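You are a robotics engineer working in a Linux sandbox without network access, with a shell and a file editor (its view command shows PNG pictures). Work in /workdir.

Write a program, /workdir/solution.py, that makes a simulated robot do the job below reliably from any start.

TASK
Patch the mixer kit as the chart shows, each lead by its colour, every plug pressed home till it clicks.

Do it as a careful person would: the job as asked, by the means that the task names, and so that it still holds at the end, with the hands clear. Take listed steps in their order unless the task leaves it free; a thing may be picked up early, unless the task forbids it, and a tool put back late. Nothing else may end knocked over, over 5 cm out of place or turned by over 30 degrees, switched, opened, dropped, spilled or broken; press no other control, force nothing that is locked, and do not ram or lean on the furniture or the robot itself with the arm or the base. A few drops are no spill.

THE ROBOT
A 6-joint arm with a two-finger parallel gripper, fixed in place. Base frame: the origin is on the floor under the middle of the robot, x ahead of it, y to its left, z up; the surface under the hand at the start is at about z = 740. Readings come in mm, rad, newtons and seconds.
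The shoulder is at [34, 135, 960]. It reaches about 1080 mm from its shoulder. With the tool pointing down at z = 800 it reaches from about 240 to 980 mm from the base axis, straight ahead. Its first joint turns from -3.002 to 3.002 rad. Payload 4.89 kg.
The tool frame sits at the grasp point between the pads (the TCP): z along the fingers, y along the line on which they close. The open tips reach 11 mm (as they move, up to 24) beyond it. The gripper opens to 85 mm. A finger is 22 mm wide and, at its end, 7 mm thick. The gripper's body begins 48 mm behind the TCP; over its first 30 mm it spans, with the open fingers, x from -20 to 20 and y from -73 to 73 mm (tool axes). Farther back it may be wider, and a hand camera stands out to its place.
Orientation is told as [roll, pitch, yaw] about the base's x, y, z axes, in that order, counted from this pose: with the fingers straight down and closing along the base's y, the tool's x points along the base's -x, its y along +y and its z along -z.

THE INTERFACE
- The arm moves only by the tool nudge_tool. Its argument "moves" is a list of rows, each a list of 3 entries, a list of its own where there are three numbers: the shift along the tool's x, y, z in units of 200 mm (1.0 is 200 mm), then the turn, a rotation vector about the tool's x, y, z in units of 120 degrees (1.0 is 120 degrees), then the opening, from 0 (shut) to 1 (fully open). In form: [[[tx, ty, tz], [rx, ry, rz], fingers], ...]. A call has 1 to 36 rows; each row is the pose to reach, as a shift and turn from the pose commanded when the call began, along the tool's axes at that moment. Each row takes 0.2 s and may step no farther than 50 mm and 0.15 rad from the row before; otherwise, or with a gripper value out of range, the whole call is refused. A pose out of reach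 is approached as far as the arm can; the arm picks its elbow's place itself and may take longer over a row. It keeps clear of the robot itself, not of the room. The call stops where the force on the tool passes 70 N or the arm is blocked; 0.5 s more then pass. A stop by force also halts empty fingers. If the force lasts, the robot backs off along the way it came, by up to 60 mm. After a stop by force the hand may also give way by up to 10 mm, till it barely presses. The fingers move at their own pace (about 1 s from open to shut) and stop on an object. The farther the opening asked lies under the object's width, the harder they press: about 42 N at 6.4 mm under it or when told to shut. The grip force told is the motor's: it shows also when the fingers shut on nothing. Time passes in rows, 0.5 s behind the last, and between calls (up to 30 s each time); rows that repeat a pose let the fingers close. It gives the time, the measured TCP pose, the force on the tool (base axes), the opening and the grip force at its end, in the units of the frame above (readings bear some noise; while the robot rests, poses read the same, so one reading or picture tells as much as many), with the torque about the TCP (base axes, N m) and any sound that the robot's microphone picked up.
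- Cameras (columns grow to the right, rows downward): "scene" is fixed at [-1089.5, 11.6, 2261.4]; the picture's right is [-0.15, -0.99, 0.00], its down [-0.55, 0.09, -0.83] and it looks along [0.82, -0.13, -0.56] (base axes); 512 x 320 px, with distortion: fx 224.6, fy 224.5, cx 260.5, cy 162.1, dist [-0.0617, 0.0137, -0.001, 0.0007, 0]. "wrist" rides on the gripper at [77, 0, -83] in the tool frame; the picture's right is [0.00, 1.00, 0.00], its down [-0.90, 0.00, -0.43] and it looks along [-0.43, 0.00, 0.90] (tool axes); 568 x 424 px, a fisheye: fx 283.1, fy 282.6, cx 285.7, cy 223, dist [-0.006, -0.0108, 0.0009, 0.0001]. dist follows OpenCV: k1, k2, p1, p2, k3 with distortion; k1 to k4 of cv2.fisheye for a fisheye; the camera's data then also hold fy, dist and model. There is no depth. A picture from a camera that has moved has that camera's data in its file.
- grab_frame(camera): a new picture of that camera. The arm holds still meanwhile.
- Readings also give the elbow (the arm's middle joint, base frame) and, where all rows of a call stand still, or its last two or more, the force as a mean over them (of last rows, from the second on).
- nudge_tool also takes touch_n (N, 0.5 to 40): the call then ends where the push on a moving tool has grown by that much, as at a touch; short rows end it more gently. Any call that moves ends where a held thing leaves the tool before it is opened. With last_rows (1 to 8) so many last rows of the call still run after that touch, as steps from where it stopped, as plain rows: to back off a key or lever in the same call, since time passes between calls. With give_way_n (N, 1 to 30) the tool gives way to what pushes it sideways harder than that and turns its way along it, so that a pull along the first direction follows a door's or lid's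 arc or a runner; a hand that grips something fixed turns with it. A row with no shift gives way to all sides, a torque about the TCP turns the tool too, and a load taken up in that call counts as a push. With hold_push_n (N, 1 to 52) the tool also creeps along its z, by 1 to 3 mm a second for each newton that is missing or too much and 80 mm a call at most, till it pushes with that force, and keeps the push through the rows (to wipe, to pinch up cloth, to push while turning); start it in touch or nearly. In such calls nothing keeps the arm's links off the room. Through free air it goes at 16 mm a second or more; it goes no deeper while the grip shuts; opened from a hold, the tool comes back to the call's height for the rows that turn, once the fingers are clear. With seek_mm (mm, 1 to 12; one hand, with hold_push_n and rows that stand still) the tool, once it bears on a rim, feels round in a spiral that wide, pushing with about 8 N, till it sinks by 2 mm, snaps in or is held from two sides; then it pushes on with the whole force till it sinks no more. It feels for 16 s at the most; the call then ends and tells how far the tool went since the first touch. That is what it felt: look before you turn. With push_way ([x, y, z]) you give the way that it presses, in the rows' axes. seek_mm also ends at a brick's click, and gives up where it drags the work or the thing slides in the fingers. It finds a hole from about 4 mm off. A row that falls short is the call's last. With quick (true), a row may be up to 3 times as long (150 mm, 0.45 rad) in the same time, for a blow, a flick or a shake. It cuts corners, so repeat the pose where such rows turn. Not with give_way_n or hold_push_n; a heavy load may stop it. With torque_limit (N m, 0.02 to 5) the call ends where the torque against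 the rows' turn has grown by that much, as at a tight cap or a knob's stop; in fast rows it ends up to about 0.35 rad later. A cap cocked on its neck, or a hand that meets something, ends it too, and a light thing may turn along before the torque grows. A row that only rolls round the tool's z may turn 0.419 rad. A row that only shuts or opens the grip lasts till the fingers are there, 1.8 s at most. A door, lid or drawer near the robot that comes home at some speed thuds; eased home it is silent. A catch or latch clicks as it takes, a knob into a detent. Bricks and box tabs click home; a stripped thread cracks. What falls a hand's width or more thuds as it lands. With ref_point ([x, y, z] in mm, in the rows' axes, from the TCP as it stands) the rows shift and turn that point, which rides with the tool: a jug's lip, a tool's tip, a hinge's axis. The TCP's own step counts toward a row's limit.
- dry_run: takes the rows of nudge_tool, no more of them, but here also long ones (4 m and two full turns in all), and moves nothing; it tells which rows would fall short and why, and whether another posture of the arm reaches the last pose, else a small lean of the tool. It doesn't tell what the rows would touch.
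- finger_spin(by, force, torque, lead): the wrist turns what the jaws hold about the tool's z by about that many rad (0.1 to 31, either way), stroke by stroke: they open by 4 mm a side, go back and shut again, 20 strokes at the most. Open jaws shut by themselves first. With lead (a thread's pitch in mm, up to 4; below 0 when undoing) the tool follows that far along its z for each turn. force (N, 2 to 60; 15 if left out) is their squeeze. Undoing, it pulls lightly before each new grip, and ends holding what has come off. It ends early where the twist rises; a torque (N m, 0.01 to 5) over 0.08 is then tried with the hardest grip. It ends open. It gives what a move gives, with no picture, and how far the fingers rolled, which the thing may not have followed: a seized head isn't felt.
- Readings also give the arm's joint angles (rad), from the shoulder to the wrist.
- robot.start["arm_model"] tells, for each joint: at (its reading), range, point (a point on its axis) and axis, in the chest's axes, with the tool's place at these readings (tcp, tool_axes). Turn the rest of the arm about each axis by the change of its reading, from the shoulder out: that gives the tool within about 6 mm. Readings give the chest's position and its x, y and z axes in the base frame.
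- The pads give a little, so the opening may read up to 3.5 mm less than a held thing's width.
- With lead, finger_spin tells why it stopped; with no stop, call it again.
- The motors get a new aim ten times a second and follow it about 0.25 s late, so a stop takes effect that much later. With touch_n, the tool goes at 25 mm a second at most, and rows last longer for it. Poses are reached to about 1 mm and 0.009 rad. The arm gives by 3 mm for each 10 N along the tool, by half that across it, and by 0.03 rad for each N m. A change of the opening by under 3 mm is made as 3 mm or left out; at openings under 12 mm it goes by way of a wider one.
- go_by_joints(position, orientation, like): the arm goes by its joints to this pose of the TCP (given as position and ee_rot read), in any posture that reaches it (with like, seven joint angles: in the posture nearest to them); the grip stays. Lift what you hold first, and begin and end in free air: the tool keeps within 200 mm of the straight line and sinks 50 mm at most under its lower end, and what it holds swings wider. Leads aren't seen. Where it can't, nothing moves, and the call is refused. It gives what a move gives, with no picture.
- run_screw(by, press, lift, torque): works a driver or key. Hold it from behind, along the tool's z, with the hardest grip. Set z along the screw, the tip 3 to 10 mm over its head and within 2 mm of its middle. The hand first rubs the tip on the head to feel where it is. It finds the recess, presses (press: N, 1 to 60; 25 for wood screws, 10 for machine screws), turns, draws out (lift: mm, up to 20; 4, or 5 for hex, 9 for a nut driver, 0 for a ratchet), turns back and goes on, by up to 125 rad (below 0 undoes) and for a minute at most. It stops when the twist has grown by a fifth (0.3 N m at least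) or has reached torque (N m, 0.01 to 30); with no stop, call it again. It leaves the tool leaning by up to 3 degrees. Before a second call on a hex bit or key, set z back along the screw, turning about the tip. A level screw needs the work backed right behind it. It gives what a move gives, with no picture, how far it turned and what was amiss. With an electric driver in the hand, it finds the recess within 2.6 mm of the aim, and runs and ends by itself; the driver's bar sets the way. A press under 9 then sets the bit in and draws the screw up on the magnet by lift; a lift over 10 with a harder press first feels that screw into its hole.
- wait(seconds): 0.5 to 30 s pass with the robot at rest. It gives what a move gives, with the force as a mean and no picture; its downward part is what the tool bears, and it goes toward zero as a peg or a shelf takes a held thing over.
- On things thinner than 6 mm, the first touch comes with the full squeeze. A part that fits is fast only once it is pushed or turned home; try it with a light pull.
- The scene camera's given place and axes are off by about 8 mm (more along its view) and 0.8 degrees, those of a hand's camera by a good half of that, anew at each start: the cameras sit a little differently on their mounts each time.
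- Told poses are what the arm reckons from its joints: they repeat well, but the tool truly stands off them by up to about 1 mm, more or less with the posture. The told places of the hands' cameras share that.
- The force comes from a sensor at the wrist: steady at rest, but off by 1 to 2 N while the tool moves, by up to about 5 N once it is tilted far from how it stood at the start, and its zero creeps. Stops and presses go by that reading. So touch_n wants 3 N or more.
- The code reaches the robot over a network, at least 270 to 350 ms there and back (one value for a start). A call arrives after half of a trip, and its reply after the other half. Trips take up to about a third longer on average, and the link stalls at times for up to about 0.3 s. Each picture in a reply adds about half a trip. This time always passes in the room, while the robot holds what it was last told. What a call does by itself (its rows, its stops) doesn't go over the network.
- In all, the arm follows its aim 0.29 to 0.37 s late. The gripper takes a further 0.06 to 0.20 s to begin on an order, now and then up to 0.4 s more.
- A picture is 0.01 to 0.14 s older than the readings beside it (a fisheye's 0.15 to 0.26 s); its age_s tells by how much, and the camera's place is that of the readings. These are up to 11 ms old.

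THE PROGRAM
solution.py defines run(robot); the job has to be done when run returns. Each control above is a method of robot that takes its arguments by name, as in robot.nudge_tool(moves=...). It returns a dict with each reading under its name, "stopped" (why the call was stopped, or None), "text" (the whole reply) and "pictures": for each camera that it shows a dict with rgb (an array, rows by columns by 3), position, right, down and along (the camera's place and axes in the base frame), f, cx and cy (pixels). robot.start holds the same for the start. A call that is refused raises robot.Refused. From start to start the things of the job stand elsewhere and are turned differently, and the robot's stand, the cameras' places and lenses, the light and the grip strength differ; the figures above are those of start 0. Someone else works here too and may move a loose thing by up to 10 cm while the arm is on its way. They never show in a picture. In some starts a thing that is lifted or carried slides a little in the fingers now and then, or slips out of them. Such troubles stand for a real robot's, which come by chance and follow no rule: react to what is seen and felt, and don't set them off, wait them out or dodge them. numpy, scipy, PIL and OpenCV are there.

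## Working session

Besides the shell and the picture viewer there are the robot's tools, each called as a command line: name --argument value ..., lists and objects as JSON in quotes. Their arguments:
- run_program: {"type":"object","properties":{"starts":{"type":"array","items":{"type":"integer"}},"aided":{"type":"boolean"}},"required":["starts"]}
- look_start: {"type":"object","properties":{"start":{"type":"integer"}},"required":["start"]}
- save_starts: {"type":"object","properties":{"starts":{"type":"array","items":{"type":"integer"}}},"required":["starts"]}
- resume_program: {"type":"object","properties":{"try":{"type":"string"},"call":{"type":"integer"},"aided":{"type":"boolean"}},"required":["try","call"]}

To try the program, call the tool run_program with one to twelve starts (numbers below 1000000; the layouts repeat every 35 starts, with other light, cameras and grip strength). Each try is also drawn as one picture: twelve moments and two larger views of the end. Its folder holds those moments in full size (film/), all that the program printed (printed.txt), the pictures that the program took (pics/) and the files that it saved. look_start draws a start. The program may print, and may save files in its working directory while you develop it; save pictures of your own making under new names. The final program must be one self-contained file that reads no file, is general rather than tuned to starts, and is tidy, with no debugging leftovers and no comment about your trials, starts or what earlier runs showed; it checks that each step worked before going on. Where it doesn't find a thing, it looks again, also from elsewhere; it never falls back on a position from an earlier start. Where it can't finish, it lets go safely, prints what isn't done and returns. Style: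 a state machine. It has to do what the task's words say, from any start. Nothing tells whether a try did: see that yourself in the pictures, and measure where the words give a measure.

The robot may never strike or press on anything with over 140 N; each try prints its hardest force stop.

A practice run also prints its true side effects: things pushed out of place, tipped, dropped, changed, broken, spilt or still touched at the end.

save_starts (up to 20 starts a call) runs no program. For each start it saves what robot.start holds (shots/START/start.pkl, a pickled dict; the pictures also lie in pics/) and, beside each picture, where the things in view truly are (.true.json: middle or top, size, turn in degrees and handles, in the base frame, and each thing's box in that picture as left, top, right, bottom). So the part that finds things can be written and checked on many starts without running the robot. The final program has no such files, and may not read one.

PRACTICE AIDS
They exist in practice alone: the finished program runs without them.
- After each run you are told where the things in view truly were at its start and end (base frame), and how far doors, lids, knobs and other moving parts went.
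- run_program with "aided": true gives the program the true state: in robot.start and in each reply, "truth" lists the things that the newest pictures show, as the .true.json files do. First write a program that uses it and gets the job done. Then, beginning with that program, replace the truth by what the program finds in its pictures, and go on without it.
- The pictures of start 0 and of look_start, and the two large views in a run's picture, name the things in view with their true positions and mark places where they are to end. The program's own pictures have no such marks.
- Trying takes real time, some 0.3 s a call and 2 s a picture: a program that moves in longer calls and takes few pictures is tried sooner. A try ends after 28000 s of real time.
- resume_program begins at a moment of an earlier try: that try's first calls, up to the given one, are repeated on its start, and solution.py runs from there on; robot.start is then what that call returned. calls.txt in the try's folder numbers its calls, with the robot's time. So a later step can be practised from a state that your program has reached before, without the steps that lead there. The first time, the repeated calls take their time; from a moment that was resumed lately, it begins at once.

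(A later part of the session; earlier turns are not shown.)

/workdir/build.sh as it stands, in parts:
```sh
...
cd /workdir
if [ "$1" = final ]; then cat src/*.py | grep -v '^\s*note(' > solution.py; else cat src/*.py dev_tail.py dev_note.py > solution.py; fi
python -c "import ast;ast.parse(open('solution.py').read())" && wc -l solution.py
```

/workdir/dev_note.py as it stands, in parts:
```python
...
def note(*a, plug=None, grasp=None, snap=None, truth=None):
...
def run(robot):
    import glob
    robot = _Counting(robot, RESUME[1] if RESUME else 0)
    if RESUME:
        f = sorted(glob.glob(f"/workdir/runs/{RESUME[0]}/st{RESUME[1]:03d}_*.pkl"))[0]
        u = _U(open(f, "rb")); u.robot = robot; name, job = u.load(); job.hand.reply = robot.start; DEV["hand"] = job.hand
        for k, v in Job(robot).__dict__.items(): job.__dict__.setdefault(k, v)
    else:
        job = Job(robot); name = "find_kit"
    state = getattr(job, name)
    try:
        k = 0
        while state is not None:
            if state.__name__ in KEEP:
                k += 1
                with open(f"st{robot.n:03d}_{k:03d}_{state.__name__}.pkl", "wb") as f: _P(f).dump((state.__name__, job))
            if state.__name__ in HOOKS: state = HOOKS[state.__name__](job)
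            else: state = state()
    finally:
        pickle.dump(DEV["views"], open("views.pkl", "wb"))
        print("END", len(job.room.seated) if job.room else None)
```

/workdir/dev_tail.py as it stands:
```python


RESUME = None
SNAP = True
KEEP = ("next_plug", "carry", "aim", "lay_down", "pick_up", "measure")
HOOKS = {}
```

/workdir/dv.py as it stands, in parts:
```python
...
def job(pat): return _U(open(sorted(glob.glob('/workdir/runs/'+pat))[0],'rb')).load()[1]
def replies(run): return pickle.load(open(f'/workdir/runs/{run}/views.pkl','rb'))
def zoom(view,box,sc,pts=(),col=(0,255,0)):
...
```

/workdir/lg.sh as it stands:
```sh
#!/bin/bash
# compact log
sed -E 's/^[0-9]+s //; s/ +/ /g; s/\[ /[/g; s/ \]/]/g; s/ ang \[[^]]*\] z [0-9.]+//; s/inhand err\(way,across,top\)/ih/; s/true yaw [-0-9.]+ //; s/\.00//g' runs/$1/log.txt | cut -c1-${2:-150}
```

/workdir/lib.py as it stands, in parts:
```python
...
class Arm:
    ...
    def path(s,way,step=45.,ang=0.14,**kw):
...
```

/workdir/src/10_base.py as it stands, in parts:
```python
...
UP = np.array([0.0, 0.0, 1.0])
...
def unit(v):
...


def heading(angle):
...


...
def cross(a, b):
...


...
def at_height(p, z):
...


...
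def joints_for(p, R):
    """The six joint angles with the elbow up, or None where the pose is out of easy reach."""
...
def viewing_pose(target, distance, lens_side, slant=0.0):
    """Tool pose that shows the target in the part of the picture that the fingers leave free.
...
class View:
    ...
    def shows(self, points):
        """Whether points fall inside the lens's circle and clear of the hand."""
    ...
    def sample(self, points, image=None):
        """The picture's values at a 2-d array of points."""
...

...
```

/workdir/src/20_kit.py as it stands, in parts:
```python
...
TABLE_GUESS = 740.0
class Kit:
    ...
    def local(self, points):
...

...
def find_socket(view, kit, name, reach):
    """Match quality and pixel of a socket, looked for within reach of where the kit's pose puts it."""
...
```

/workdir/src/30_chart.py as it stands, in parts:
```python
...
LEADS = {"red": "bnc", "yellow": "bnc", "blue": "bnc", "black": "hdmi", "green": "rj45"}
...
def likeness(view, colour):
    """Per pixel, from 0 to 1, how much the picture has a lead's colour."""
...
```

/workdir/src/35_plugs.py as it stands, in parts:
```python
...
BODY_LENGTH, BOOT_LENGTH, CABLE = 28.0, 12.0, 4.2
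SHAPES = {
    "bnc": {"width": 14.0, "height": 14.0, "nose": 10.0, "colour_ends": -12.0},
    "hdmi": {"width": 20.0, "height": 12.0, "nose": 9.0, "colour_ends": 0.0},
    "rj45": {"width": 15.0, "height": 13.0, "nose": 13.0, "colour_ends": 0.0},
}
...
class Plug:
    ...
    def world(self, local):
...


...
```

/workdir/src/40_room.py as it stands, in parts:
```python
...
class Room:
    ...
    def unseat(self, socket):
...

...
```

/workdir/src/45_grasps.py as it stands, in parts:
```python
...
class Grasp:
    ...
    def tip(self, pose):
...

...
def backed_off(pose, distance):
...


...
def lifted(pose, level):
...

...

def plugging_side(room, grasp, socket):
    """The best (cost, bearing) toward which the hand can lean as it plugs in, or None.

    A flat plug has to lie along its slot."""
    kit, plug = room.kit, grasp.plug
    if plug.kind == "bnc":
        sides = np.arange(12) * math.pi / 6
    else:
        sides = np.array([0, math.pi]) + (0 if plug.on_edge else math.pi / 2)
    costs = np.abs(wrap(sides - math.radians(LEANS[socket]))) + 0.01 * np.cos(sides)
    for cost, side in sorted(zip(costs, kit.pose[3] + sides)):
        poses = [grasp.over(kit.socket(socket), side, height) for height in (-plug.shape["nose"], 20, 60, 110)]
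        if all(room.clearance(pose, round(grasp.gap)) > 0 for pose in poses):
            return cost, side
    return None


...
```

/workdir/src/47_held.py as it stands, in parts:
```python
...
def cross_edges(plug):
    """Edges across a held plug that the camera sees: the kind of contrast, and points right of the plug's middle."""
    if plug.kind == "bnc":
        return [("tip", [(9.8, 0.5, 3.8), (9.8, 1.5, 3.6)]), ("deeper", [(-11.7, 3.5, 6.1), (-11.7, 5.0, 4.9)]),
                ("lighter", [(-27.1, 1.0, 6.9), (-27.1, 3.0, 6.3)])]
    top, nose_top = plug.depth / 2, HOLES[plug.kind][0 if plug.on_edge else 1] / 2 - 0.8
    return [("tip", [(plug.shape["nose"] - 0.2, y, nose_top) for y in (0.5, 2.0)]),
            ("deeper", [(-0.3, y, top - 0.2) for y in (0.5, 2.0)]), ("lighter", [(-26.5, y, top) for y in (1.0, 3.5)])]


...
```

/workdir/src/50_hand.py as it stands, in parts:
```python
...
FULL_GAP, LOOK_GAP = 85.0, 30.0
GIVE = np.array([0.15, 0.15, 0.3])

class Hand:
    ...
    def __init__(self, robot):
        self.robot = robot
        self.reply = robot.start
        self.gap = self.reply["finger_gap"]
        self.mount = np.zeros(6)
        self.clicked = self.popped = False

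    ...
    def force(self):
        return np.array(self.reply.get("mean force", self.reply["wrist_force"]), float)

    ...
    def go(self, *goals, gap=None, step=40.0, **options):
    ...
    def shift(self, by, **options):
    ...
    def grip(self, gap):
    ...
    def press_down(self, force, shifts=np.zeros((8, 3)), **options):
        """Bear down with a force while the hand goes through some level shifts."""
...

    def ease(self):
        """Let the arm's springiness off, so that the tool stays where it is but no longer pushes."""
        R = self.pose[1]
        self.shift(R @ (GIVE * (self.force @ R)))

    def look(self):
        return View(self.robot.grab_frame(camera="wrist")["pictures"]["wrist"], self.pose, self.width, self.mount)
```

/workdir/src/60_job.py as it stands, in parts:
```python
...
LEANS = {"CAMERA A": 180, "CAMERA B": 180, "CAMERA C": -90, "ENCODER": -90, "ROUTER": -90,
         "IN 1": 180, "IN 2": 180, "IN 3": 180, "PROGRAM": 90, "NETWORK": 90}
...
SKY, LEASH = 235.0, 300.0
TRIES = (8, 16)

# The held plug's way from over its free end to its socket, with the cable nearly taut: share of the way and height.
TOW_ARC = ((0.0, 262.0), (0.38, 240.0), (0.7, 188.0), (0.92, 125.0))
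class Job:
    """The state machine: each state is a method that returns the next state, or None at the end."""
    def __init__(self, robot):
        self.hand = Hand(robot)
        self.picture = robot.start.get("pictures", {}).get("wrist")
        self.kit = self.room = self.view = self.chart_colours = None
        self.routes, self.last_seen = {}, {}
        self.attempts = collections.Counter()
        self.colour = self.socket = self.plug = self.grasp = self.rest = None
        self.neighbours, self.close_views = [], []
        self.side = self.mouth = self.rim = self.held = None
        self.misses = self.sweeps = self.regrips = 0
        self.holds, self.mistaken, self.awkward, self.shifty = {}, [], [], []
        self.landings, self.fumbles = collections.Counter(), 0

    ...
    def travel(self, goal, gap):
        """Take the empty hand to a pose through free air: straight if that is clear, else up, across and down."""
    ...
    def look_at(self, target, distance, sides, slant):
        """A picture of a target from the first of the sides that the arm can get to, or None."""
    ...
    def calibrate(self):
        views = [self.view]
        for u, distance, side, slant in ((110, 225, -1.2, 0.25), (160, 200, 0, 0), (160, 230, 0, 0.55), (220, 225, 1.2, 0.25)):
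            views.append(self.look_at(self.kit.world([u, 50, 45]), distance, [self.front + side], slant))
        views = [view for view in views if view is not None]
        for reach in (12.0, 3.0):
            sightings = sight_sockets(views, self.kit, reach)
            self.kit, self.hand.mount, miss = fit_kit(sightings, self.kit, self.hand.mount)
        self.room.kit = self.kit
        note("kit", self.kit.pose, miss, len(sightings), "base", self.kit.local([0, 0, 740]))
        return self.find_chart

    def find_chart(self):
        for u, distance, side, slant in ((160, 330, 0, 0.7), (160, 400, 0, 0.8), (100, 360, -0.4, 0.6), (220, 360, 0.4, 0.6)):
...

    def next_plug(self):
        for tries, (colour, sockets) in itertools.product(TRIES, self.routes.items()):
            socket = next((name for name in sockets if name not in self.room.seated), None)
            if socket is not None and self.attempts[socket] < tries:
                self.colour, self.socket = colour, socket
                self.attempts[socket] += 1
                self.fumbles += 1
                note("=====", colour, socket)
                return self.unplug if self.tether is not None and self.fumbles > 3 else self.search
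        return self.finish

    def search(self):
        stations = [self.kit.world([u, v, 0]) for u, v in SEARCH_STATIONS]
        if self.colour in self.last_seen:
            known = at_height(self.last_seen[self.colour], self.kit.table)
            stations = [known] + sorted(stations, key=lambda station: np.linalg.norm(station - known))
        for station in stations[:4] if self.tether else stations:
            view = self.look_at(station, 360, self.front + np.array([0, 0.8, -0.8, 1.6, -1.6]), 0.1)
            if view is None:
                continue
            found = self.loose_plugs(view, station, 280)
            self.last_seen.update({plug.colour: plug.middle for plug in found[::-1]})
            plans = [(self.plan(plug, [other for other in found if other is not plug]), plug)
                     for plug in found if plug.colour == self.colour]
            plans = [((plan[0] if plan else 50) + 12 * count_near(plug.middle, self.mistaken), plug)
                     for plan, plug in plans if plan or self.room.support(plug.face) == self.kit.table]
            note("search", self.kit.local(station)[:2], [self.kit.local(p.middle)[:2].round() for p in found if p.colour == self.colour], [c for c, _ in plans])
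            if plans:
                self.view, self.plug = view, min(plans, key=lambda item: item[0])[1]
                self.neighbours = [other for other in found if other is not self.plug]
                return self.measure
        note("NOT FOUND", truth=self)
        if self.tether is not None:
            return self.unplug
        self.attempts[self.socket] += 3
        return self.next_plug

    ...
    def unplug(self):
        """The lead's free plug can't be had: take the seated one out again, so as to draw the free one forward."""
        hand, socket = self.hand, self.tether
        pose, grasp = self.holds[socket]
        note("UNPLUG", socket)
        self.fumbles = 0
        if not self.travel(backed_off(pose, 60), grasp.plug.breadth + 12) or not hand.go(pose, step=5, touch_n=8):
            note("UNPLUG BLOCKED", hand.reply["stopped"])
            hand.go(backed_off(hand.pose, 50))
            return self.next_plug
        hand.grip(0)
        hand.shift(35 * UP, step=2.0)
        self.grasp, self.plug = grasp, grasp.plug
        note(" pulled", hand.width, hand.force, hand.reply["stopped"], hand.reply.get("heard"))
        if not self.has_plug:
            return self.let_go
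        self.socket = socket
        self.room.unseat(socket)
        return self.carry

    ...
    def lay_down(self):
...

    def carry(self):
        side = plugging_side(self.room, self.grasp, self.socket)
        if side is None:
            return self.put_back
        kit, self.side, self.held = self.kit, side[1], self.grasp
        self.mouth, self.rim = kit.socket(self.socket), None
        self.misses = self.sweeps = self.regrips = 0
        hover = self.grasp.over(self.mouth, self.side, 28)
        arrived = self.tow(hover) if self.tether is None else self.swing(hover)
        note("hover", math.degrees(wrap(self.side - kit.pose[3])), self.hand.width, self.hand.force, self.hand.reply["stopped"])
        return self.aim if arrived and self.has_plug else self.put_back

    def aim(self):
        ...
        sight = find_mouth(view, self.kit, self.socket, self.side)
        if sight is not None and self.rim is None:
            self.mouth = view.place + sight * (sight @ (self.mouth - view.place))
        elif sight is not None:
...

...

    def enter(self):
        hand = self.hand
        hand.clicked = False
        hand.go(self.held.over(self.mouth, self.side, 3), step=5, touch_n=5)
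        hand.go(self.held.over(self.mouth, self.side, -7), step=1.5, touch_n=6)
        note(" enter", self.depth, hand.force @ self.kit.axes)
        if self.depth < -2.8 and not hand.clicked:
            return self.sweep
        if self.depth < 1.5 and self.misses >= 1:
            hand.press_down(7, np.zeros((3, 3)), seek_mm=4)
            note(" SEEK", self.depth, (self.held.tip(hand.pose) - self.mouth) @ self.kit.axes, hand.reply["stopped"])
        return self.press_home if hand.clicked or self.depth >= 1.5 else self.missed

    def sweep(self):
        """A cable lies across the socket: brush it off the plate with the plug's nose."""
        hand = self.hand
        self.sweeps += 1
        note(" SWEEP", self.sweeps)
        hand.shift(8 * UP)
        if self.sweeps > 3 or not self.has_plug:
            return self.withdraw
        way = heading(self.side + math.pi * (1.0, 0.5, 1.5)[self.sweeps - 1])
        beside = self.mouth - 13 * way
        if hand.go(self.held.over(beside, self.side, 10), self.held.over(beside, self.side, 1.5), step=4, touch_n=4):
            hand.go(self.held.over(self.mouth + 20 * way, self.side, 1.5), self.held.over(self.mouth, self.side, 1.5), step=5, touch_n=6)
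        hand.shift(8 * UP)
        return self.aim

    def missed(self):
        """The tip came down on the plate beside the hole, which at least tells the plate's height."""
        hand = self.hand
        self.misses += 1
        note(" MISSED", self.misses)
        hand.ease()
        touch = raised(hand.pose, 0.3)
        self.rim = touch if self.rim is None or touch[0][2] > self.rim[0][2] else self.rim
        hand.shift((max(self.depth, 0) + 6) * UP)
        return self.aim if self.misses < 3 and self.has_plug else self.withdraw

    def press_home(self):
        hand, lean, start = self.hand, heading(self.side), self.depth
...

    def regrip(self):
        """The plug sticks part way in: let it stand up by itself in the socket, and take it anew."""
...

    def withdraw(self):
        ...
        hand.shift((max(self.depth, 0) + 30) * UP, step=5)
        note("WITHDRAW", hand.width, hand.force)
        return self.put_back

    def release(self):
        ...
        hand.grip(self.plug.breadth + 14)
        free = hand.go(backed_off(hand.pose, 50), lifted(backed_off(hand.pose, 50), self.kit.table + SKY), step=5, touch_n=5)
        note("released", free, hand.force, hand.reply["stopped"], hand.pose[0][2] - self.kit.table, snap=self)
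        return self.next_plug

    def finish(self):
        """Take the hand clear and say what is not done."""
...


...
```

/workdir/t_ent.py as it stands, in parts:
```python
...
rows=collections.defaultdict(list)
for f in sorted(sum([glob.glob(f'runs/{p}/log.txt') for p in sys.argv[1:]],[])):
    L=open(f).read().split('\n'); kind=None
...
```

```bash
cd /workdir && sed -i 's/(-11.7, 3.5, 6.1), (-11.7, 5.0, 4.9)/(-12.0, 3.5, 6.1), (-12.0, 5.0, 4.9)/' src/47_held.py; python - <<'EOF'
from dv import *
import os
names=set()
for run in sorted(glob.glob('runs/02[02357]_start*')):
    if not os.path.exists(run+'/views.pkl'): continue
    R=replies(os.path.basename(run)); ch=[]
    for i,r in enumerate(R):
        for t in r['truth']:
            names.add(t['name'])
            if t['name']=='patch chart' and t['centre'] not in ch: ch.append(t['centre'])
    L=open(run+'/log.txt').read()
    print(os.path.basename(run),len(ch),'moved',L.count('MOVED'),'slipout',open(run+'/replies.txt').read().count('left the') if os.path.exists(run+'/replies.txt') else '?', end=' | ')
print(names)
EOF
sed -n '/^38[5-8] /p' runs/025_start2/replies.txt | cut -c1-300; cat runs/02[57]_*/replies.txt | grep -o "stopped in row [0-9]*: [a-z ]*" | sed -E 's/row [0-9]+//' | sort | uniq -c
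```

```text
020_start0 1 moved 0 slipout ? | 020_start30 1 moved 0 slipout ? | 022_start1 1 moved 0 slipout ? | 022_start2 1 moved 2 slipout ? | 022_start3 1 moved 0 slipout ? | 022_start4 1 moved 0 slipout ? | 023_start1 0 moved 0 slipout 0 | 025_start2 1 moved 0 slipout 1 | 025_start5 1 moved 0 slipout 0 | 025_start6 1 moved 0 slipout 0 | 025_start7 1 moved 0 slipout 0 | 027_start11 1 moved 0 slipout 0 | 027_start15 1 moved 0 slipout 0 | 027_start6 1 moved 0 slipout 0 | 027_start8 1 moved 0 slipout 1 | {'black lead', 'blue lead', 'black plug', 'green lead', 'patch chart', 'yellow plug', 'red plug', 'green plug', 'yellow lead', 'red lead', 'blue plug'}
385 nudge_tool 1 [ -3.4   0.  -10.8] {} | [435.5, 379.0, 806.3] [7.8, 8.7, 18.9] 20.0 None None []
386 nudge_tool 1 [0. 0. 0.] {} | [435.4, 379.0, 806.3] [0.0, -0.3, -0.1] 33.7 None None []
387 nudge_tool 36 [ -67.5   -0.5 -152.8] {'touch_n': 5} | [434.1, 378.1, 805.4] [-0.1, -0.3, -0.7] 34.0 None stopped in row 3: the force on the tool changed by as much as was asked; the commanded pose now lies on the row's line, as far along as the tool got []
      8 stopped in : it sank and bears again
    180 stopped in : the force on the tool changed by as much as was asked
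      1 stopped in : the force on the tool passed its limit at 
      2 stopped in : the held thing left the tool
```

```bash
cd /workdir && sed -n '/^38[2-9] /p' runs/025_start2/replies.txt | cut -c1-140; echo; sed -n '/^23[8-9] /p;/^24[0-3] /p' runs/027_start11/replies.txt | cut -c1-140; echo;  sed -n '/^29[0-5] /p' runs/027_start11/replies.txt | cut -c1-140; grep -h "released" runs/027_*/log.txt | awk '{print $NF}' | sort -n | tr '\n' ' '; grep -m2 -A14 "hold_push" runs/027_start11/calls.txt | head -5 | cut -c1-200
```

```text
382 nudge_tool 8 [0. 0. 0.] {'hold_push_n': 32} | [435.5, 379.3, 808.5] [0.5, 0.6, 29.6] 20.0 None None []
383 nudge_tool 8 [0. 0. 0.] {'hold_push_n': 38} | [435.5, 378.9, 807.7] [-0.3, -0.2, 38.5] 20.0 None None []
384 nudge_tool 8 [0. 0. 0.] {'hold_push_n': 44} | [435.3, 378.9, 806.2] [-1.3, -0.7, 46.1] 20.0 snap None []
385 nudge_tool 1 [ -3.4   0.  -10.8] {} | [435.5, 379.0, 806.3] [7.8, 8.7, 18.9] 20.0 None None []
386 nudge_tool 1 [0. 0. 0.] {} | [435.4, 379.0, 806.3] [0.0, -0.3, -0.1] 33.7 None None []
387 nudge_tool 36 [ -67.5   -0.5 -152.8] {'touch_n': 5} | [434.1, 378.1, 805.4] [-0.1, -0.3, -0.7] 34.0 None stopped in row 3: the force on 
389 nudge_tool 11 [-247.3   85.5 -213. ] {} | [438.8, 504.6, 1118.4] [-0.1, -0.7, 0.2] 30.0 None None []

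238 nudge_tool 8 [-0.1  0.   0.1] {'hold_push_n': 14} | [456.8, 526.7, 815.4] [-1.2, -2.5, 13.5] 14.0 None None []
239 nudge_tool 8 [0. 0. 0.] {'hold_push_n': 20} | [457.1, 527.1, 813.9] [-0.1, -1.8, 19.5] 14.0 None None []
240 nudge_tool 8 [0. 0. 0.] {'hold_push_n': 26} | [456.7, 527.2, 809.5] [-4.0, -5.4, 26.5] 14.0 snap None []
241 nudge_tool 1 [-2.6 -0.6 -4.5] {} | [456.7, 527.1, 809.6] [1.7, -2.6, 15.2] 14.0 None None []
242 nudge_tool 1 [0. 0. 0.] {} | [456.6, 527.1, 809.6] [1.7, -1.2, 1.7] 27.9 None None []
243 nudge_tool 36 [ -88.     0.6 -134.1] {'touch_n': 5} | [432.1, 550.8, 960.8] [1.5, -1.2, 1.6] 27.9 None None []

290 nudge_tool 8 [0. 0. 0.] {'hold_push_n': 44} | [605.3, 553.4, 822.5] [-1.6, -10.2, 44.0] 14.4 None None []
291 nudge_tool 1 [-4.2 -1.2 -9.9] {} | [605.3, 553.1, 822.6] [6.0, -5.6, 23.5] 14.4 None None []
292 nudge_tool 1 [0. 0. 0.] {} | [605.1, 553.2, 823.4] [1.4, 0.1, 3.5] 20.4 None None []
293 nudge_tool 2 [-2.4 -0.9 -4. ] {'touch_n': 8} | [604.6, 553.0, 823.3] [1.0, 0.0, 3.9] 20.0 None stopped in row 2: the force on the tool c
294 nudge_tool 1 [0. 0. 0.] {} | [604.3, 553.4, 823.2] [0.9, 0.5, 3.8] 14.4 None None []
295 nudge_tool 8 [-0. -0.  0.] {'hold_push_n': 14} | [604.2, 553.4, 823.1] [-1.4, -0.9, 13.7] 14.4 None None []
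133.83 227.73 229.01 229.43 229.51 229.53 229.73 229.74 229.84 230.23 230.23 230.34 230.43 230.61 230.63 230.64 230.73 230.83 230.91 231.11 231.14 231.41 231.43 231.54 231.63 231.64 231.91 232.13 232.14 232.41 232.84 233.03 233.51 234.23 234.31 234.73 234.84 234.93 235.13 235.73 
```

```bash
cd /workdir && python - <<'EOF'
def sub(p, old, new):
    s=open(p).read(); assert s.count(old)>=1, old[:60]; open(p,'w').write(s.replace(old,new))
def swap(p, a, b, new):
    s=open(p).read(); i=s.index(a); j=s.index(b,i) if b else len(s); open(p,'w').write(s[:i]+new+s[j:])
H='src/50_hand.py'
sub(H,"GIVE = np.array([0.15, 0.15, 0.3])","GIVE = np.array([0.15, 0.15, 0.4])")
sub(H,"        self.mount = np.zeros(6)\n","        self.mount, self.tare = np.zeros(6), np.zeros(3)\n")
sub(H,'''np.array(self.reply.get("mean force", self.reply["wrist_force"]), float)''','''np.array(self.reply["wrist_force"], float)''')
swap(H,"    def ease(self):","    def look(self):",'''    def ease(self):
        """Let the arm's springiness off, so that the tool stays where it is but no longer pushes."""
        for _ in range(3):
            if self.force[2] - self.tare[2] > 2.5:
                self.shift(GIVE * (self.force - self.tare))

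''')
G='src/45_grasps.py'
sub(G,"def plugging_side(room, grasp, socket):","def plugging_side(room, grasp, socket, veer=0.0):")
sub(G,"math.radians(LEANS[socket])))","math.radians(LEANS[socket] + veer)))")
open('src/47_held.py','a').write('''

def plug_stands(views, kit, socket, colour):
    """Whether pictures from the side show a plug of the colour in a socket, and not the socket's hole."""
    mouth, heights = kit.socket(socket), np.linspace(3 - SHAPES[LEADS[colour]]["colour_ends"], BODY_LENGTH - 3, 6)
    shares = []
    for view in views:
        points = mouth + np.outer(heights, UP)[:, None] + np.outer([-3, 0, 3], unit(cross(UP, view.place - mouth)))
        shares.append(np.mean(view.sample(points, likeness(view, colour)) * view.shows(points)))
    bare = max(find_socket(view, kit, socket, 2.0)[0] for view in views)
    note("  stands", socket, shares, bare)
    return max(shares) > 0.4 and bare < 0.8
''')
J='src/60_job.py'
sub(J,"TRIES = (8, 16)\n","TRIES = (8, 16)\nVEERS = (0, 55, -55, 130)\n")
sub(J,"        self.misses = self.sweeps = self.regrips = 0\n        self.holds","        self.misses = self.regrips = 0\n        self.cluttered = self.inspected = False\n        self.snags, self.carries = collections.Counter(), collections.Counter()\n        self.holds")
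sub(J,'''        note("kit", self.kit.pose, miss, len(sightings), "base", self.kit.local([0, 0, 740]))
        return self.find_chart
''','''        note("kit", self.kit.pose, miss, len(sightings), "base", self.kit.local([0, 0, 740]))
        self.attempts["kit"] += 1
        return self.find_kit if (miss > 1.0 or len(sightings) < 20) and self.attempts["kit"] < 3 else self.find_chart
''')
swap(J,"    def next_plug(self):","    def search(self):",'''    def next_plug(self):
        if self.hand.popped:
            return self.inspect
        for tries, (colour, sockets) in itertools.product(TRIES, self.routes.items()):
            socket = next((name for name in sockets if name not in self.room.seated), None)
            if socket is not None and self.attempts[socket] < tries:
                self.colour, self.socket, self.inspected = colour, socket, False
                self.attempts[socket] += 1
                self.fumbles += 1
                note("=====", colour, socket)
                return self.unplug if self.tether is not None and self.fumbles > 3 else self.search
        return self.finish if self.inspected else self.inspect

    def inspect(self):
        """See that every plug that clicked is still in its socket."""
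        self.hand.popped, self.inspected = False, True
        views = [self.look_at(self.kit.world([u, 60, 60]), 340, [self.front + side, self.front], 0.45)
                 for u, side in ((60, -0.7), (160, 0.0), (260, 0.7))]
        views = [view for view in views if view is not None]
        for socket, colour in list(self.room.seated.items()):
            if views and not plug_stands(views, self.kit, socket, colour):
                note("CHECK FAILED", socket)
                self.room.unseat(socket)
        return self.next_plug

''')
sub(J,'''        self.socket = socket
        self.room.unseat(socket)
''','''        self.socket, hand.popped = self.routes[self.colour][0], False
        self.room.unseat(socket)
''')
swap(J,"    def carry(self):","        hover = self.grasp.over",'''    def carry(self):
        side = plugging_side(self.room, self.grasp, self.socket, VEERS[self.carries[self.socket] % len(VEERS)])
        if side is None:
            return self.put_back
        kit, self.side, self.held = self.kit, side[1], self.grasp
        self.mouth, self.rim = kit.socket(self.socket), None
        self.misses = self.regrips = 0
        self.cluttered = False
''')
sub(J,'''        if sight is not None and self.rim is None:
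''','''        self.cluttered, hand.tare = self.cluttered or sight is None, hand.force
        if sight is not None and self.rim is None:
''')
swap(J,"    def enter(self):","    def regrip(self):",'''    def enter(self):
        """Lower the plug till it touches: a cable if that is early, else the plate or the inside of the socket."""
        hand = self.hand
        hand.clicked = False
        hand.go(self.held.over(self.mouth, self.side, 3), step=5, touch_n=5)
        hand.go(self.held.over(self.mouth, self.side, -7), step=1.5, touch_n=6)
        note(" enter", self.depth, hand.force @ self.kit.axes)
        if hand.clicked or self.depth > 3.0:
            return self.press_home
        return self.snagged if self.depth < -2.8 else self.feel

    def feel(self):
        """Find out whether the tip is in the hole, and feel round for the hole if it is not."""
        hand, touch, depth = self.hand, self.hand.pose, self.depth
        if depth > 0.8:
            hand.press_down(12, np.zeros((5, 3)))
            note(" try", self.depth)
            if self.depth > depth + 0.65:
                return self.press_home
            hand.ease()
        hand.press_down(7, np.zeros((3, 3)), seek_mm=4)
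        note(" SEEK", self.depth, (self.held.tip(hand.pose) - self.mouth) @ self.kit.axes, hand.reply["stopped"])
        self.rim = touch if self.rim is None or touch[0][2] > self.rim[0][2] else self.rim
        return self.press_home if hand.clicked or self.depth > depth + 1.2 else self.missed

    def snagged(self):
        """A cable lies across the socket: brush it off, or come down anew with the hand turned another way."""
        hand = self.hand
        self.snags[self.socket] += 1
        note(" SWEEP", self.snags[self.socket])
        hand.ease()
        hand.shift((max(self.depth, 0) + 8) * UP, step=5)
        self.cluttered = True
        if not self.has_plug or self.snags[self.socket] % 6 == 0:
            return self.withdraw
        if self.snags[self.socket] % 3:
            return self.sweep
        self.carries[self.socket] += 1
        return self.carry

    def sweep(self):
        hand, over = self.hand, functools.partial(self.held.over, side=self.side)
        way = heading(self.side + math.pi * (0.0, 1.0, 0.5, 1.0, 1.5)[self.snags[self.socket] % 5])
        beside, beyond = self.mouth - 13 * way, self.mouth + 22 * way
        if hand.go(over(beside, height=10), over(beside, height=1.5), step=4, touch_n=4):
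            hand.go(over(beyond, height=1.5), over(self.mouth, height=1.5), step=5, touch_n=6)
        hand.shift(8 * UP)
        return self.aim

    def missed(self):
        hand = self.hand
        self.misses += 1
        note(" MISSED", self.misses)
        hand.ease()
        hand.shift((max(self.depth, 0) + 6) * UP)
        return self.aim if self.misses < 3 and self.has_plug else self.withdraw

    def press_home(self):
        """Press harder step by step till the plug clicks, but not onto what may be a cable under it."""
        hand, lean, start = self.hand, heading(self.side), self.depth
        back = (self.mouth - self.held.tip(hand.pose)) @ lean * lean
        centring = np.outer(np.minimum(np.arange(1, 9) / 3, 1), 0.7 * back)
        sway = np.outer([0, 1, 1, 0, -1, -1, 0, 0], lean)
        depths = [start]
        for force, shifts in [(14, centring)] + [(force, reach * sway) for force, reach in PUSHES]:
            stalled = force > 26 and self.regrips == 0 and depths[-1] - depths[-3] < 0.5
            if hand.clicked or self.depth > self.plug.shape["nose"] + 3:
                break
            if force > 20 and self.regrips == 0 and self.depth < min(start + 1, 3.5):
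                return self.missed
            if force > 26 and self.cluttered and self.snags[self.socket] < 5:
                return self.snagged
            if stalled:
                break
            hand.press_down(force, shifts)
            depths.append(self.depth)
            note(" push", force, self.depth, (self.held.tip(hand.pose) - self.mouth)[:2] @ self.kit.axes[:2, :2], hand.force @ self.kit.axes, hand.reply.get("heard"))
        hand.ease()
        if hand.clicked:
            return self.release
        return self.regrip if self.depth > 4.5 and self.regrips < 2 else self.withdraw

''')
sub(J,"VEERS = (0, 55, -55, 130)\n","VEERS = (0, 55, -55, 130)\n\n# The steps of pressing home: force, and how far the hand sways meanwhile.\nPUSHES = ((20, 0), (26, 0), (26, 2), (32, 3), (38, 0), (44, 0))\n")
sub(J,'''        note("WITHDRAW", hand.width, hand.force)
''','''        note("WITHDRAW", hand.width, hand.force)
        self.carries[self.socket] += 1
''')
sub(J,'''        free = hand.go(backed_off(hand.pose, 50), lifted(backed_off(hand.pose, 50), self.kit.table + SKY), step=5, touch_n=5)
''','''        p, R = backed_off(hand.pose, 50)
        tops = [(at_height(p * drawn_in, self.kit.table + SKY), R) for drawn_in in (1.0, 0.94, 0.88)]
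        free = hand.go((p, R), next((top for top in tops if joints_for(*top) is not None), tops[-1]), step=5, touch_n=5)
''')
swap(J,"    def finish(self):",None,'''    def recover(self):
        """A call was refused, or a picture made no sense: put down what is held and go on, or give up."""
        self.attempts["recover"] += 1
        if self.attempts["recover"] > 6:
            return self.give_up
        if not self.routes:
            return self.find_kit
        return self.withdraw if self.holding else self.next_plug

    def give_up(self):
        if self.holding:
            self.hand.grip(self.grasp.gap)
        self.hand.go(lifted(self.hand.pose, TABLE_GUESS + SKY), step=5, touch_n=8)
        return self.report

    def finish(self):
        if self.room is not None:
            self.travel(viewing_pose(self.kit.world([160, 40, 0]), 470, self.front), FULL_GAP)
        return self.report

    def report(self):
        undone = [f"the {colour} lead in {socket}" for colour, sockets in self.routes.items()
                  for socket in sockets if socket not in self.room.seated]
        if not self.routes:
            print("Nothing is patched:", "the kit was not found." if self.room is None else "the chart could not be read.")
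        elif undone:
            print("Not plugged in:", ", ".join(undone))
        return None


def run(robot):
    job = Job(robot)
    state = job.find_kit
    while state is not None:
        try:
            state = state()
        except (robot.Refused, ValueError, IndexError, cv2.error):
            state = job.report if state == job.give_up else job.recover
''')
s=open('dev_note.py').read()
s=s.replace('''            else: state = state()
''','''            else:
                try: state = state()
                except (robot.Refused, ValueError, IndexError, cv2.error):
                    import traceback; print(traceback.format_exc()[-700:]); note("EXCEPTION FAILED")
                    state = job.report if state == job.give_up else job.recover
''')
open('dev_note.py','w').write(s)
EOF
sed -i 's/^SNAP = True/SNAP = False/' dev_tail.py; ./build.sh
```

```text
1893 solution.py
```

run_program --starts '[9,10,12,13,31]' --aided true

```text
start 9: the program ran to its end; ended at 1184 s after 594 calls; force stops 0; side effects: wj green lead a on the floor; wj green lead b on the floor; picture: runs/028_start9/film.png
truly, at the start (base frame, mm): red lead middle [272.0, 710.0, 743.0]; red plug middle [342.0, 615.0, 747.0], turned -133.0 degrees; red plug middle [372.0, 647.0, 747.0], turned -133.0 degrees; yellow lead middle [422.0, 810.0, 743.0]; yellow plug middle [463.0, 698.0, 747.0], turned -149.0 degrees; yellow plug middle [501.0, 720.0, 747.0], turned -149.0 degrees; blue lead middle [240.0, 506.0, 743.0]; blue plug middle [300.0, 404.0, 747.0], turned -139.0 degrees; blue plug middle [333.0, 433.0, 747.0], turned -139.0 degrees; black lead middle [897.0, 151.0, 743.0]; black plug middle [814.0, 238.0, 746.0], turned 37.0 degrees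; black plug middle [847.0, 254.0, 746.0], turned 37.0 degrees
truly, at the end (base frame, mm): red lead middle [502.0, 464.0, 851.0]; red plug middle [417.0, 496.0, 795.0], turned 47.0 degrees; yellow lead middle [572.0, 503.0, 821.0]; yellow plug middle [474.0, 440.0, 796.0], turned -151.0 degrees; yellow plug middle [616.0, 470.0, 807.0], turned 75.0 degrees; blue lead middle [566.0, 452.0, 830.0]; blue plug middle [530.0, 382.0, 795.0], turned 37.0 degrees; blue plug middle [543.0, 543.0, 807.0], turned 42.0 degrees; black lead middle [648.0, 377.0, 840.0]; black plug middle [590.0, 322.0, 796.0], turned 134.0 degrees; black plug middle [657.0, 430.0, 808.0], turned 135.0 degrees; patch chart middle [838.0, 583.0, 873.0], turned -37.0 degrees
Not plugged in: the green lead in ROUTER, the green lead in NETWORK
END 8

start 10: the program ran to its end; ended at 693 s after 354 calls; force stops 0; side effects: none; picture: runs/028_start10/film.png
truly, at the start (base frame, mm): red lead middle [293.0, 805.0, 743.0]; red plug middle [343.0, 698.0, 747.0], turned -145.0 degrees; red plug middle [380.0, 723.0, 747.0], turned -145.0 degrees; yellow lead middle [338.0, 867.0, 743.0]; yellow plug middle [426.0, 786.0, 747.0], turned -121.0 degrees; yellow plug middle [449.0, 823.0, 747.0], turned -121.0 degrees; blue lead middle [218.0, 610.0, 743.0]; blue plug middle [271.0, 504.0, 747.0], turned -143.0 degrees; blue plug middle [306.0, 530.0, 747.0], turned -143.0 degrees; black lead middle [935.0, 283.0, 743.0]; black plug middle [862.0, 376.0, 746.0], turned 27.0 degrees; black plug middle [901.0, 396.0, 746.0], turned 27.0 degrees; green lead middle [712.0, 126.0, 743.0]; green plug middle [602.0, 174.0, 746.0], turned 56.0 degrees
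truly, at the end (base frame, mm): red lead middle [518.0, 561.0, 807.0]; red plug middle [416.0, 566.0, 795.0], turned 47.0 degrees; red plug middle [580.0, 577.0, 807.0], turned -149.0 degrees; yellow lead middle [582.0, 484.0, 835.0]; yellow plug middle [473.0, 510.0, 795.0], turned 46.0 degrees; yellow plug middle [616.0, 540.0, 807.0], turned 28.0 degrees; blue lead middle [551.0, 563.0, 834.0]; blue plug middle [543.0, 614.0, 807.0], turned -155.0 degrees; blue plug middle [529.0, 453.0, 795.0], turned 137.0 degrees; black lead middle [654.0, 490.0, 819.0]; black plug middle [591.0, 393.0, 796.0], turned 135.0 degrees; black plug middle [658.0, 500.0, 808.0], turned 135.0 degrees; green lead middle [721.0, 425.0, 810.0]; green plug middle [699.0, 459.0, 806.0], turned 135.0 degrees; green plug middle [651.0, 332.0, 794.0], turned 135.0 degrees; patch chart middle [742.0, 743.0, 873.0], turned -37.0 degrees
END 10

start 12: the program ran to its end; ended at 720 s after 367 calls; force stops 0; side effects: none; picture: runs/028_start12/film.png
truly, at the start (base frame, mm): red lead middle [197.0, 745.0, 743.0]; yellow lead middle [386.0, 869.0, 743.0]; yellow plug middle [442.0, 764.0, 747.0], turned -162.0 degrees; blue lead middle [82.0, 644.0, 743.0]; black lead middle [826.0, 226.0, 743.0]; black plug middle [710.0, 251.0, 746.0], turned 67.0 degrees; black plug middle [727.0, 291.0, 746.0], turned 67.0 degrees; green lead middle [636.0, 45.0, 743.0]; green plug middle [577.0, 150.0, 746.0], turned 19.0 degrees; green plug middle [619.0, 164.0, 746.0], turned 19.0 degrees
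truly, at the end (base frame, mm): red lead middle [419.0, 532.0, 808.0]; red plug middle [310.0, 531.0, 795.0], turned 44.0 degrees; red plug middle [474.0, 542.0, 807.0], turned -128.0 degrees; yellow lead middle [483.0, 504.0, 836.0]; yellow plug middle [510.0, 505.0, 807.0], turned -126.0 degrees; yellow plug middle [367.0, 475.0, 795.0], turned 46.0 degrees; blue lead middle [471.0, 507.0, 834.0]; blue plug middle [423.0, 418.0, 795.0], turned 135.0 degrees; blue plug middle [437.0, 579.0, 807.0], turned 56.0 degrees; black lead middle [505.0, 469.0, 828.0]; black plug middle [484.0, 357.0, 796.0], turned 135.0 degrees; black plug middle [552.0, 464.0, 808.0], turned -45.0 degrees; green lead middle [625.0, 348.0, 830.0]; green plug middle [592.0, 423.0, 806.0], turned 135.0 degrees; green plug middle [545.0, 297.0, 794.0], turned 135.0 degrees; patch chart middle [740.0, 537.0, 873.0], turned -42.0 degrees
END 10

start 13: the program ran to its end; ended at 789 s after 432 calls; force stops 0; side effects: none; picture: runs/028_start13/film.png
truly, at the start (base frame, mm): red lead middle [275.0, 815.0, 743.0]; red plug middle [339.0, 715.0, 747.0], turned -137.0 degrees; red plug middle [371.0, 745.0, 747.0], turned -137.0 degrees; yellow lead middle [413.0, 831.0, 743.0]; yellow plug middle [510.0, 762.0, 747.0], turned -115.0 degrees; yellow plug middle [528.0, 802.0, 747.0], turned -115.0 degrees; blue lead middle [243.0, 718.0, 743.0]; blue plug middle [283.0, 606.0, 747.0], turned -150.0 degrees; blue plug middle [321.0, 628.0, 747.0], turned -150.0 degrees; black lead middle [881.0, 231.0, 743.0]; black plug middle [788.0, 304.0, 746.0], turned 41.0 degrees; black plug middle [821.0, 333.0, 746.0], turned 41.0 degrees; green lead middle [656.0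, 220.0, 746.0]; green plug middle [538.0, 221.0, 746.0], turned 80.0 degrees; green plug middle [545.0, 264.0, 746.0], turned 80.0 degrees
truly, at the end (base frame, mm): red lead middle [518.0, 561.0, 808.0]; red plug middle [417.0, 566.0, 795.0], turned 45.0 degrees; red plug middle [581.0, 576.0, 807.0], turned -144.0 degrees; yellow lead middle [574.0, 500.0, 816.0]; yellow plug middle [474.0, 510.0, 796.0], turned 45.0 degrees; yellow plug middle [617.0, 540.0, 807.0], turned -160.0 degrees; blue lead middle [570.0, 546.0, 846.0]; blue plug middle [543.0, 614.0, 807.0], turned -164.0 degrees; blue plug middle [530.0, 454.0, 795.0], turned 134.0 degrees; black lead middle [597.0, 503.0, 824.0]; black plug middle [590.0, 393.0, 796.0], turned 136.0 degrees; black plug middle [658.0, 499.0, 808.0], turned -45.0 degrees; green lead middle [685.0, 393.0, 826.0]; green plug middle [651.0, 332.0, 794.0], turned 134.0 degrees; green plug middle [699.0, 458.0, 806.0], turned -45.0 degrees; patch chart middle [805.0, 715.0, 873.0], turned -44.0 degrees
END 10

start 31: the program ran to its end; ended at 1073 s after 534 calls; force stops 0; side effects: none; picture: runs/028_start31/film.png
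truly, at the start (base frame, mm): red lead middle [573.0, 338.0, 746.0]; red plug middle [588.0, 229.0, 748.0], turned -1.0 degrees; red plug middle [618.0, 229.0, 747.0], turned 27.0 degrees; yellow lead middle [720.0, 379.0, 743.0]; yellow plug middle [681.0, 266.0, 747.0], turned 172.0 degrees; yellow plug middle [724.0, 260.0, 747.0], turned 171.0 degrees; blue lead middle [547.0, 387.0, 744.0]; blue plug middle [497.0, 279.0, 747.0], turned 164.0 degrees; blue plug middle [522.0, 274.0, 747.0], turned 159.0 degrees; black lead middle [792.0, -454.0, 743.0]; black plug middle [738.0, -349.0, 746.0], turned 16.0 degrees; black plug middle [781.0, -336.0, 746.0], turned 16.0 degrees; green lead middle [484.0, -401.0, 743.0]; green plug middle [400.0, -315.0, 746.0], turned 34.0 degrees; green plug middle [436.0, -290.0, 746.0], turned 34.0 degrees; patch chart middle [886.0, 42.0, 873.0], turned -92.0 degrees
truly, at the end (base frame, mm): red lead middle [659.0, 65.0, 822.0]; red plug middle [545.0, 106.0, 795.0], turned -171.0 degrees; red plug middle [668.0, -2.0, 807.0], turned 14.0 degrees; yellow lead middle [624.0, -36.0, 810.0]; yellow plug middle [545.0, 27.0, 796.0], turned 8.0 degrees; yellow plug middle [668.0, -54.0, 807.0], turned -165.0 degrees; blue lead middle [643.0, -12.0, 844.0]; blue plug middle [668.0, 50.0, 807.0], turned -168.0 degrees; blue plug middle [546.0, -54.0, 795.0], turned 94.0 degrees; black lead middle [634.0, -148.0, 837.0]; black plug middle [545.0, -140.0, 796.0], turned 89.0 degrees; black plug middle [669.0, -112.0, 808.0], turned 90.0 degrees; green lead middle [635.0, -241.0, 824.0]; green plug middle [668.0, -171.0, 806.0], turned 90.0 degrees; green plug middle [545.0, -226.0, 794.0], turned 90.0 degrees; patch chart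 middle [886.0, 42.0, 873.0], turned -92.0 degrees
END 10
```

```bash
cd /workdir; ./lg.sh 028_start9 150 | sed -E 's/stopped in row.*/stopped/' | grep -v rolls | head -34; python - <<'EOF'
from dv import *
R=replies('028_start9'); last=None
for i,r in enumerate(R[:60]):
    T=[(t['name'][6:],t['centre'],t['yaw']) for t in r['truth'] if 'green' in t['name']]
    if T and T!=last: print(i,r['call'],T); last=T
EOF
```

```text
#6 c16 kit [416.7 496.4 740.3 5.5] 0.20 37 base [59.8 -645.4 -0.3]
#8 c22 routes {'green': ['ROUTER', 'NETWORK'], 'black': ['ENCODER', 'PROGRAM'], 'yellow': ['CAMERA B', 'IN 3'], 'red': ['CAMERA A', 'IN 2'], 'blue': [
#8 c22 ===== green ROUTER
#9 c25 search [-170. 110.] [] []
#10 c28 search [500. 110.] [[479. 31.] [482. 10.]] [26.43 26.36]
#12 c34 measured 0.82 2 -167.58 11.92 | err [-0.1 -0.3 1.7] tilt 90
#12 c34 litter 496 30.16
#12 c34 grasp 0 16.20 True True
#13 c39 gripped 4 35.80 | err [-0.5 -0.1 1.6] tilt 90
#13 c42 let go 4 None
#13 c44 laid
#13 c44 ===== green ROUTER
#14 c47 search [384.8 -129.8] [] []
#15 c50 search [450. -110.] [] []
#16 c53 search [160. -120.] [] []
#17 c56 search [500. 110.] [] []
#18 c59 search [160. 110.] [] []
#19 c62 search [660. 60.] [] []
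#20 c65 search [-130. -110.] [] []
#21 c68 search [-170. 110.] [] []
#22 c71 search [-330. 60.] [] []
#22 c71 NOT FOUND | 
#22 c71 ===== green ROUTER
#23 c74 search [384.8 -129.8] [] []
#24 c77 search [450. -110.] [] []
#25 c80 search [160. -120.] [] []
#26 c83 search [500. 110.] [] []
#27 c86 search [160. 110.] [] []
#28 c89 search [660. 60.] [] []
#29 c92 search [-130. -110.] [] []
#30 c95 search [-170. 110.] [] []
#31 c98 search [-330. 60.] [] []
#31 c98 NOT FOUND | 
#31 c98 ===== black ENCODERTraceback (most recent call last):
  File "<stdin>", line 4, in <module>
KeyError: 'yaw'
```

View /workdir/runs/028_start9/film.png

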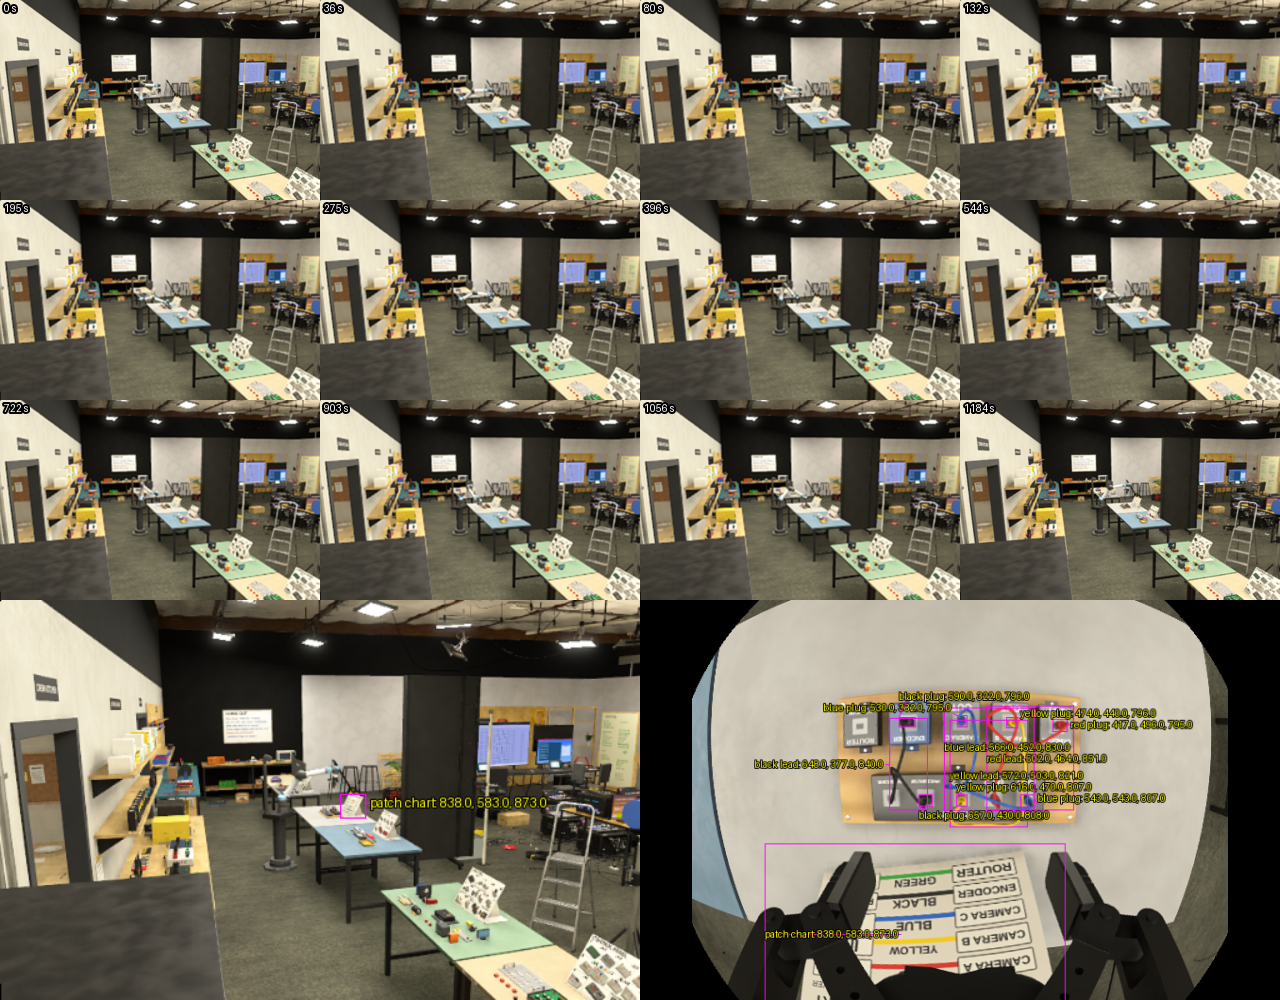

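```bash
cd /workdir && sed -n '/^3[5-9] /p;/^4[0-6] /p' runs/028_start9/replies.txt | cut -c1-200; python vw.py 028_start9 1 10 12 13 14; python - <<'EOF'
from dv import *
R=replies('028_start9'); last=None
j=job('028_start9/st039*lay_down.pkl'); k=j.kit
for i,r in enumerate(R[:20]):
    T=[(t['name'][6:],k.local(t['centre']).round().tolist()) for t in r['truth'] if 'green' in t['name']]
    if T and T!=last: print(i,r['call'],T); last=T
print('rest',k.local(j.rest[0]), j.rest[1].T@k.axes)
EOF
```

```text
36 nudge_tool 5 [  5.3 -97.1  63.1] {} | [800.4, 144.0, 793.8] [-1.1, 1.7, 0.2] 16.4 None None []
38 nudge_tool 3 [-0.1  0.6 23.9] {'touch_n': 4} | [798.0, 140.0, 770.2] [0.0, 1.3, 1.3] 16.4 None None []
39 nudge_tool 1 [0. 0. 0.] {} | [798.1, 140.0, 770.3] [-0.1, 1.2, 1.2] 4.0 None None []
41 nudge_tool 35 [ 166.1 -118.6    0.6] {} | [594.5, 131.1, 788.5] [-0.2, -0.4, 0.3] 4.0 None None []
42 nudge_tool 4 [ 0.  0. 22.] {'touch_n': 4} | [595.1, 131.5, 766.8] [0.1, 0.7, 0.8] 4.0 None None []
43 nudge_tool 1 [0. 0. 0.] {} | [595.0, 131.5, 766.7] [0.2, 0.6, 0.3] 16.0 None None []
44 nudge_tool 2 [ -0.1  -0.1 -60. ] {} | [594.6, 131.5, 826.9] [1.0, 0.5, -0.8] 16.0 None None []
46 nudge_tool 13 [  -1.    32.2 -180.9] {} | [618.5, 153.6, 1007.8] [-0.1, 0.5, 0.3] 30.0 thud, thud None []
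0 2 [('lead', [597.0, 36.0, 15.0]), ('plug', [483.0, 10.0, 7.0]), ('plug', [480.0, 31.0, 7.0])]
2 7 [('lead', [597.0, 36.0, 15.0])]
3 10 [('lead', [597.0, 36.0, 15.0]), ('plug', [483.0, 10.0, 7.0]), ('plug', [480.0, 31.0, 7.0])]
5 16 [('plug', [483.0, 10.0, 7.0]), ('plug', [480.0, 31.0, 7.0])]
6 19 [('lead', [597.0, 36.0, 15.0]), ('plug', [480.0, 31.0, 7.0])]
8 25 [('lead', [597.0, 36.0, 15.0]), ('plug', [483.0, 10.0, 7.0]), ('plug', [480.0, 31.0, 7.0])]
rest [ 385.  -130.    28.7] [[-1.  0. -0.]
 [ 0.  1.  0.]
 [-0. -0. -1.]]
```

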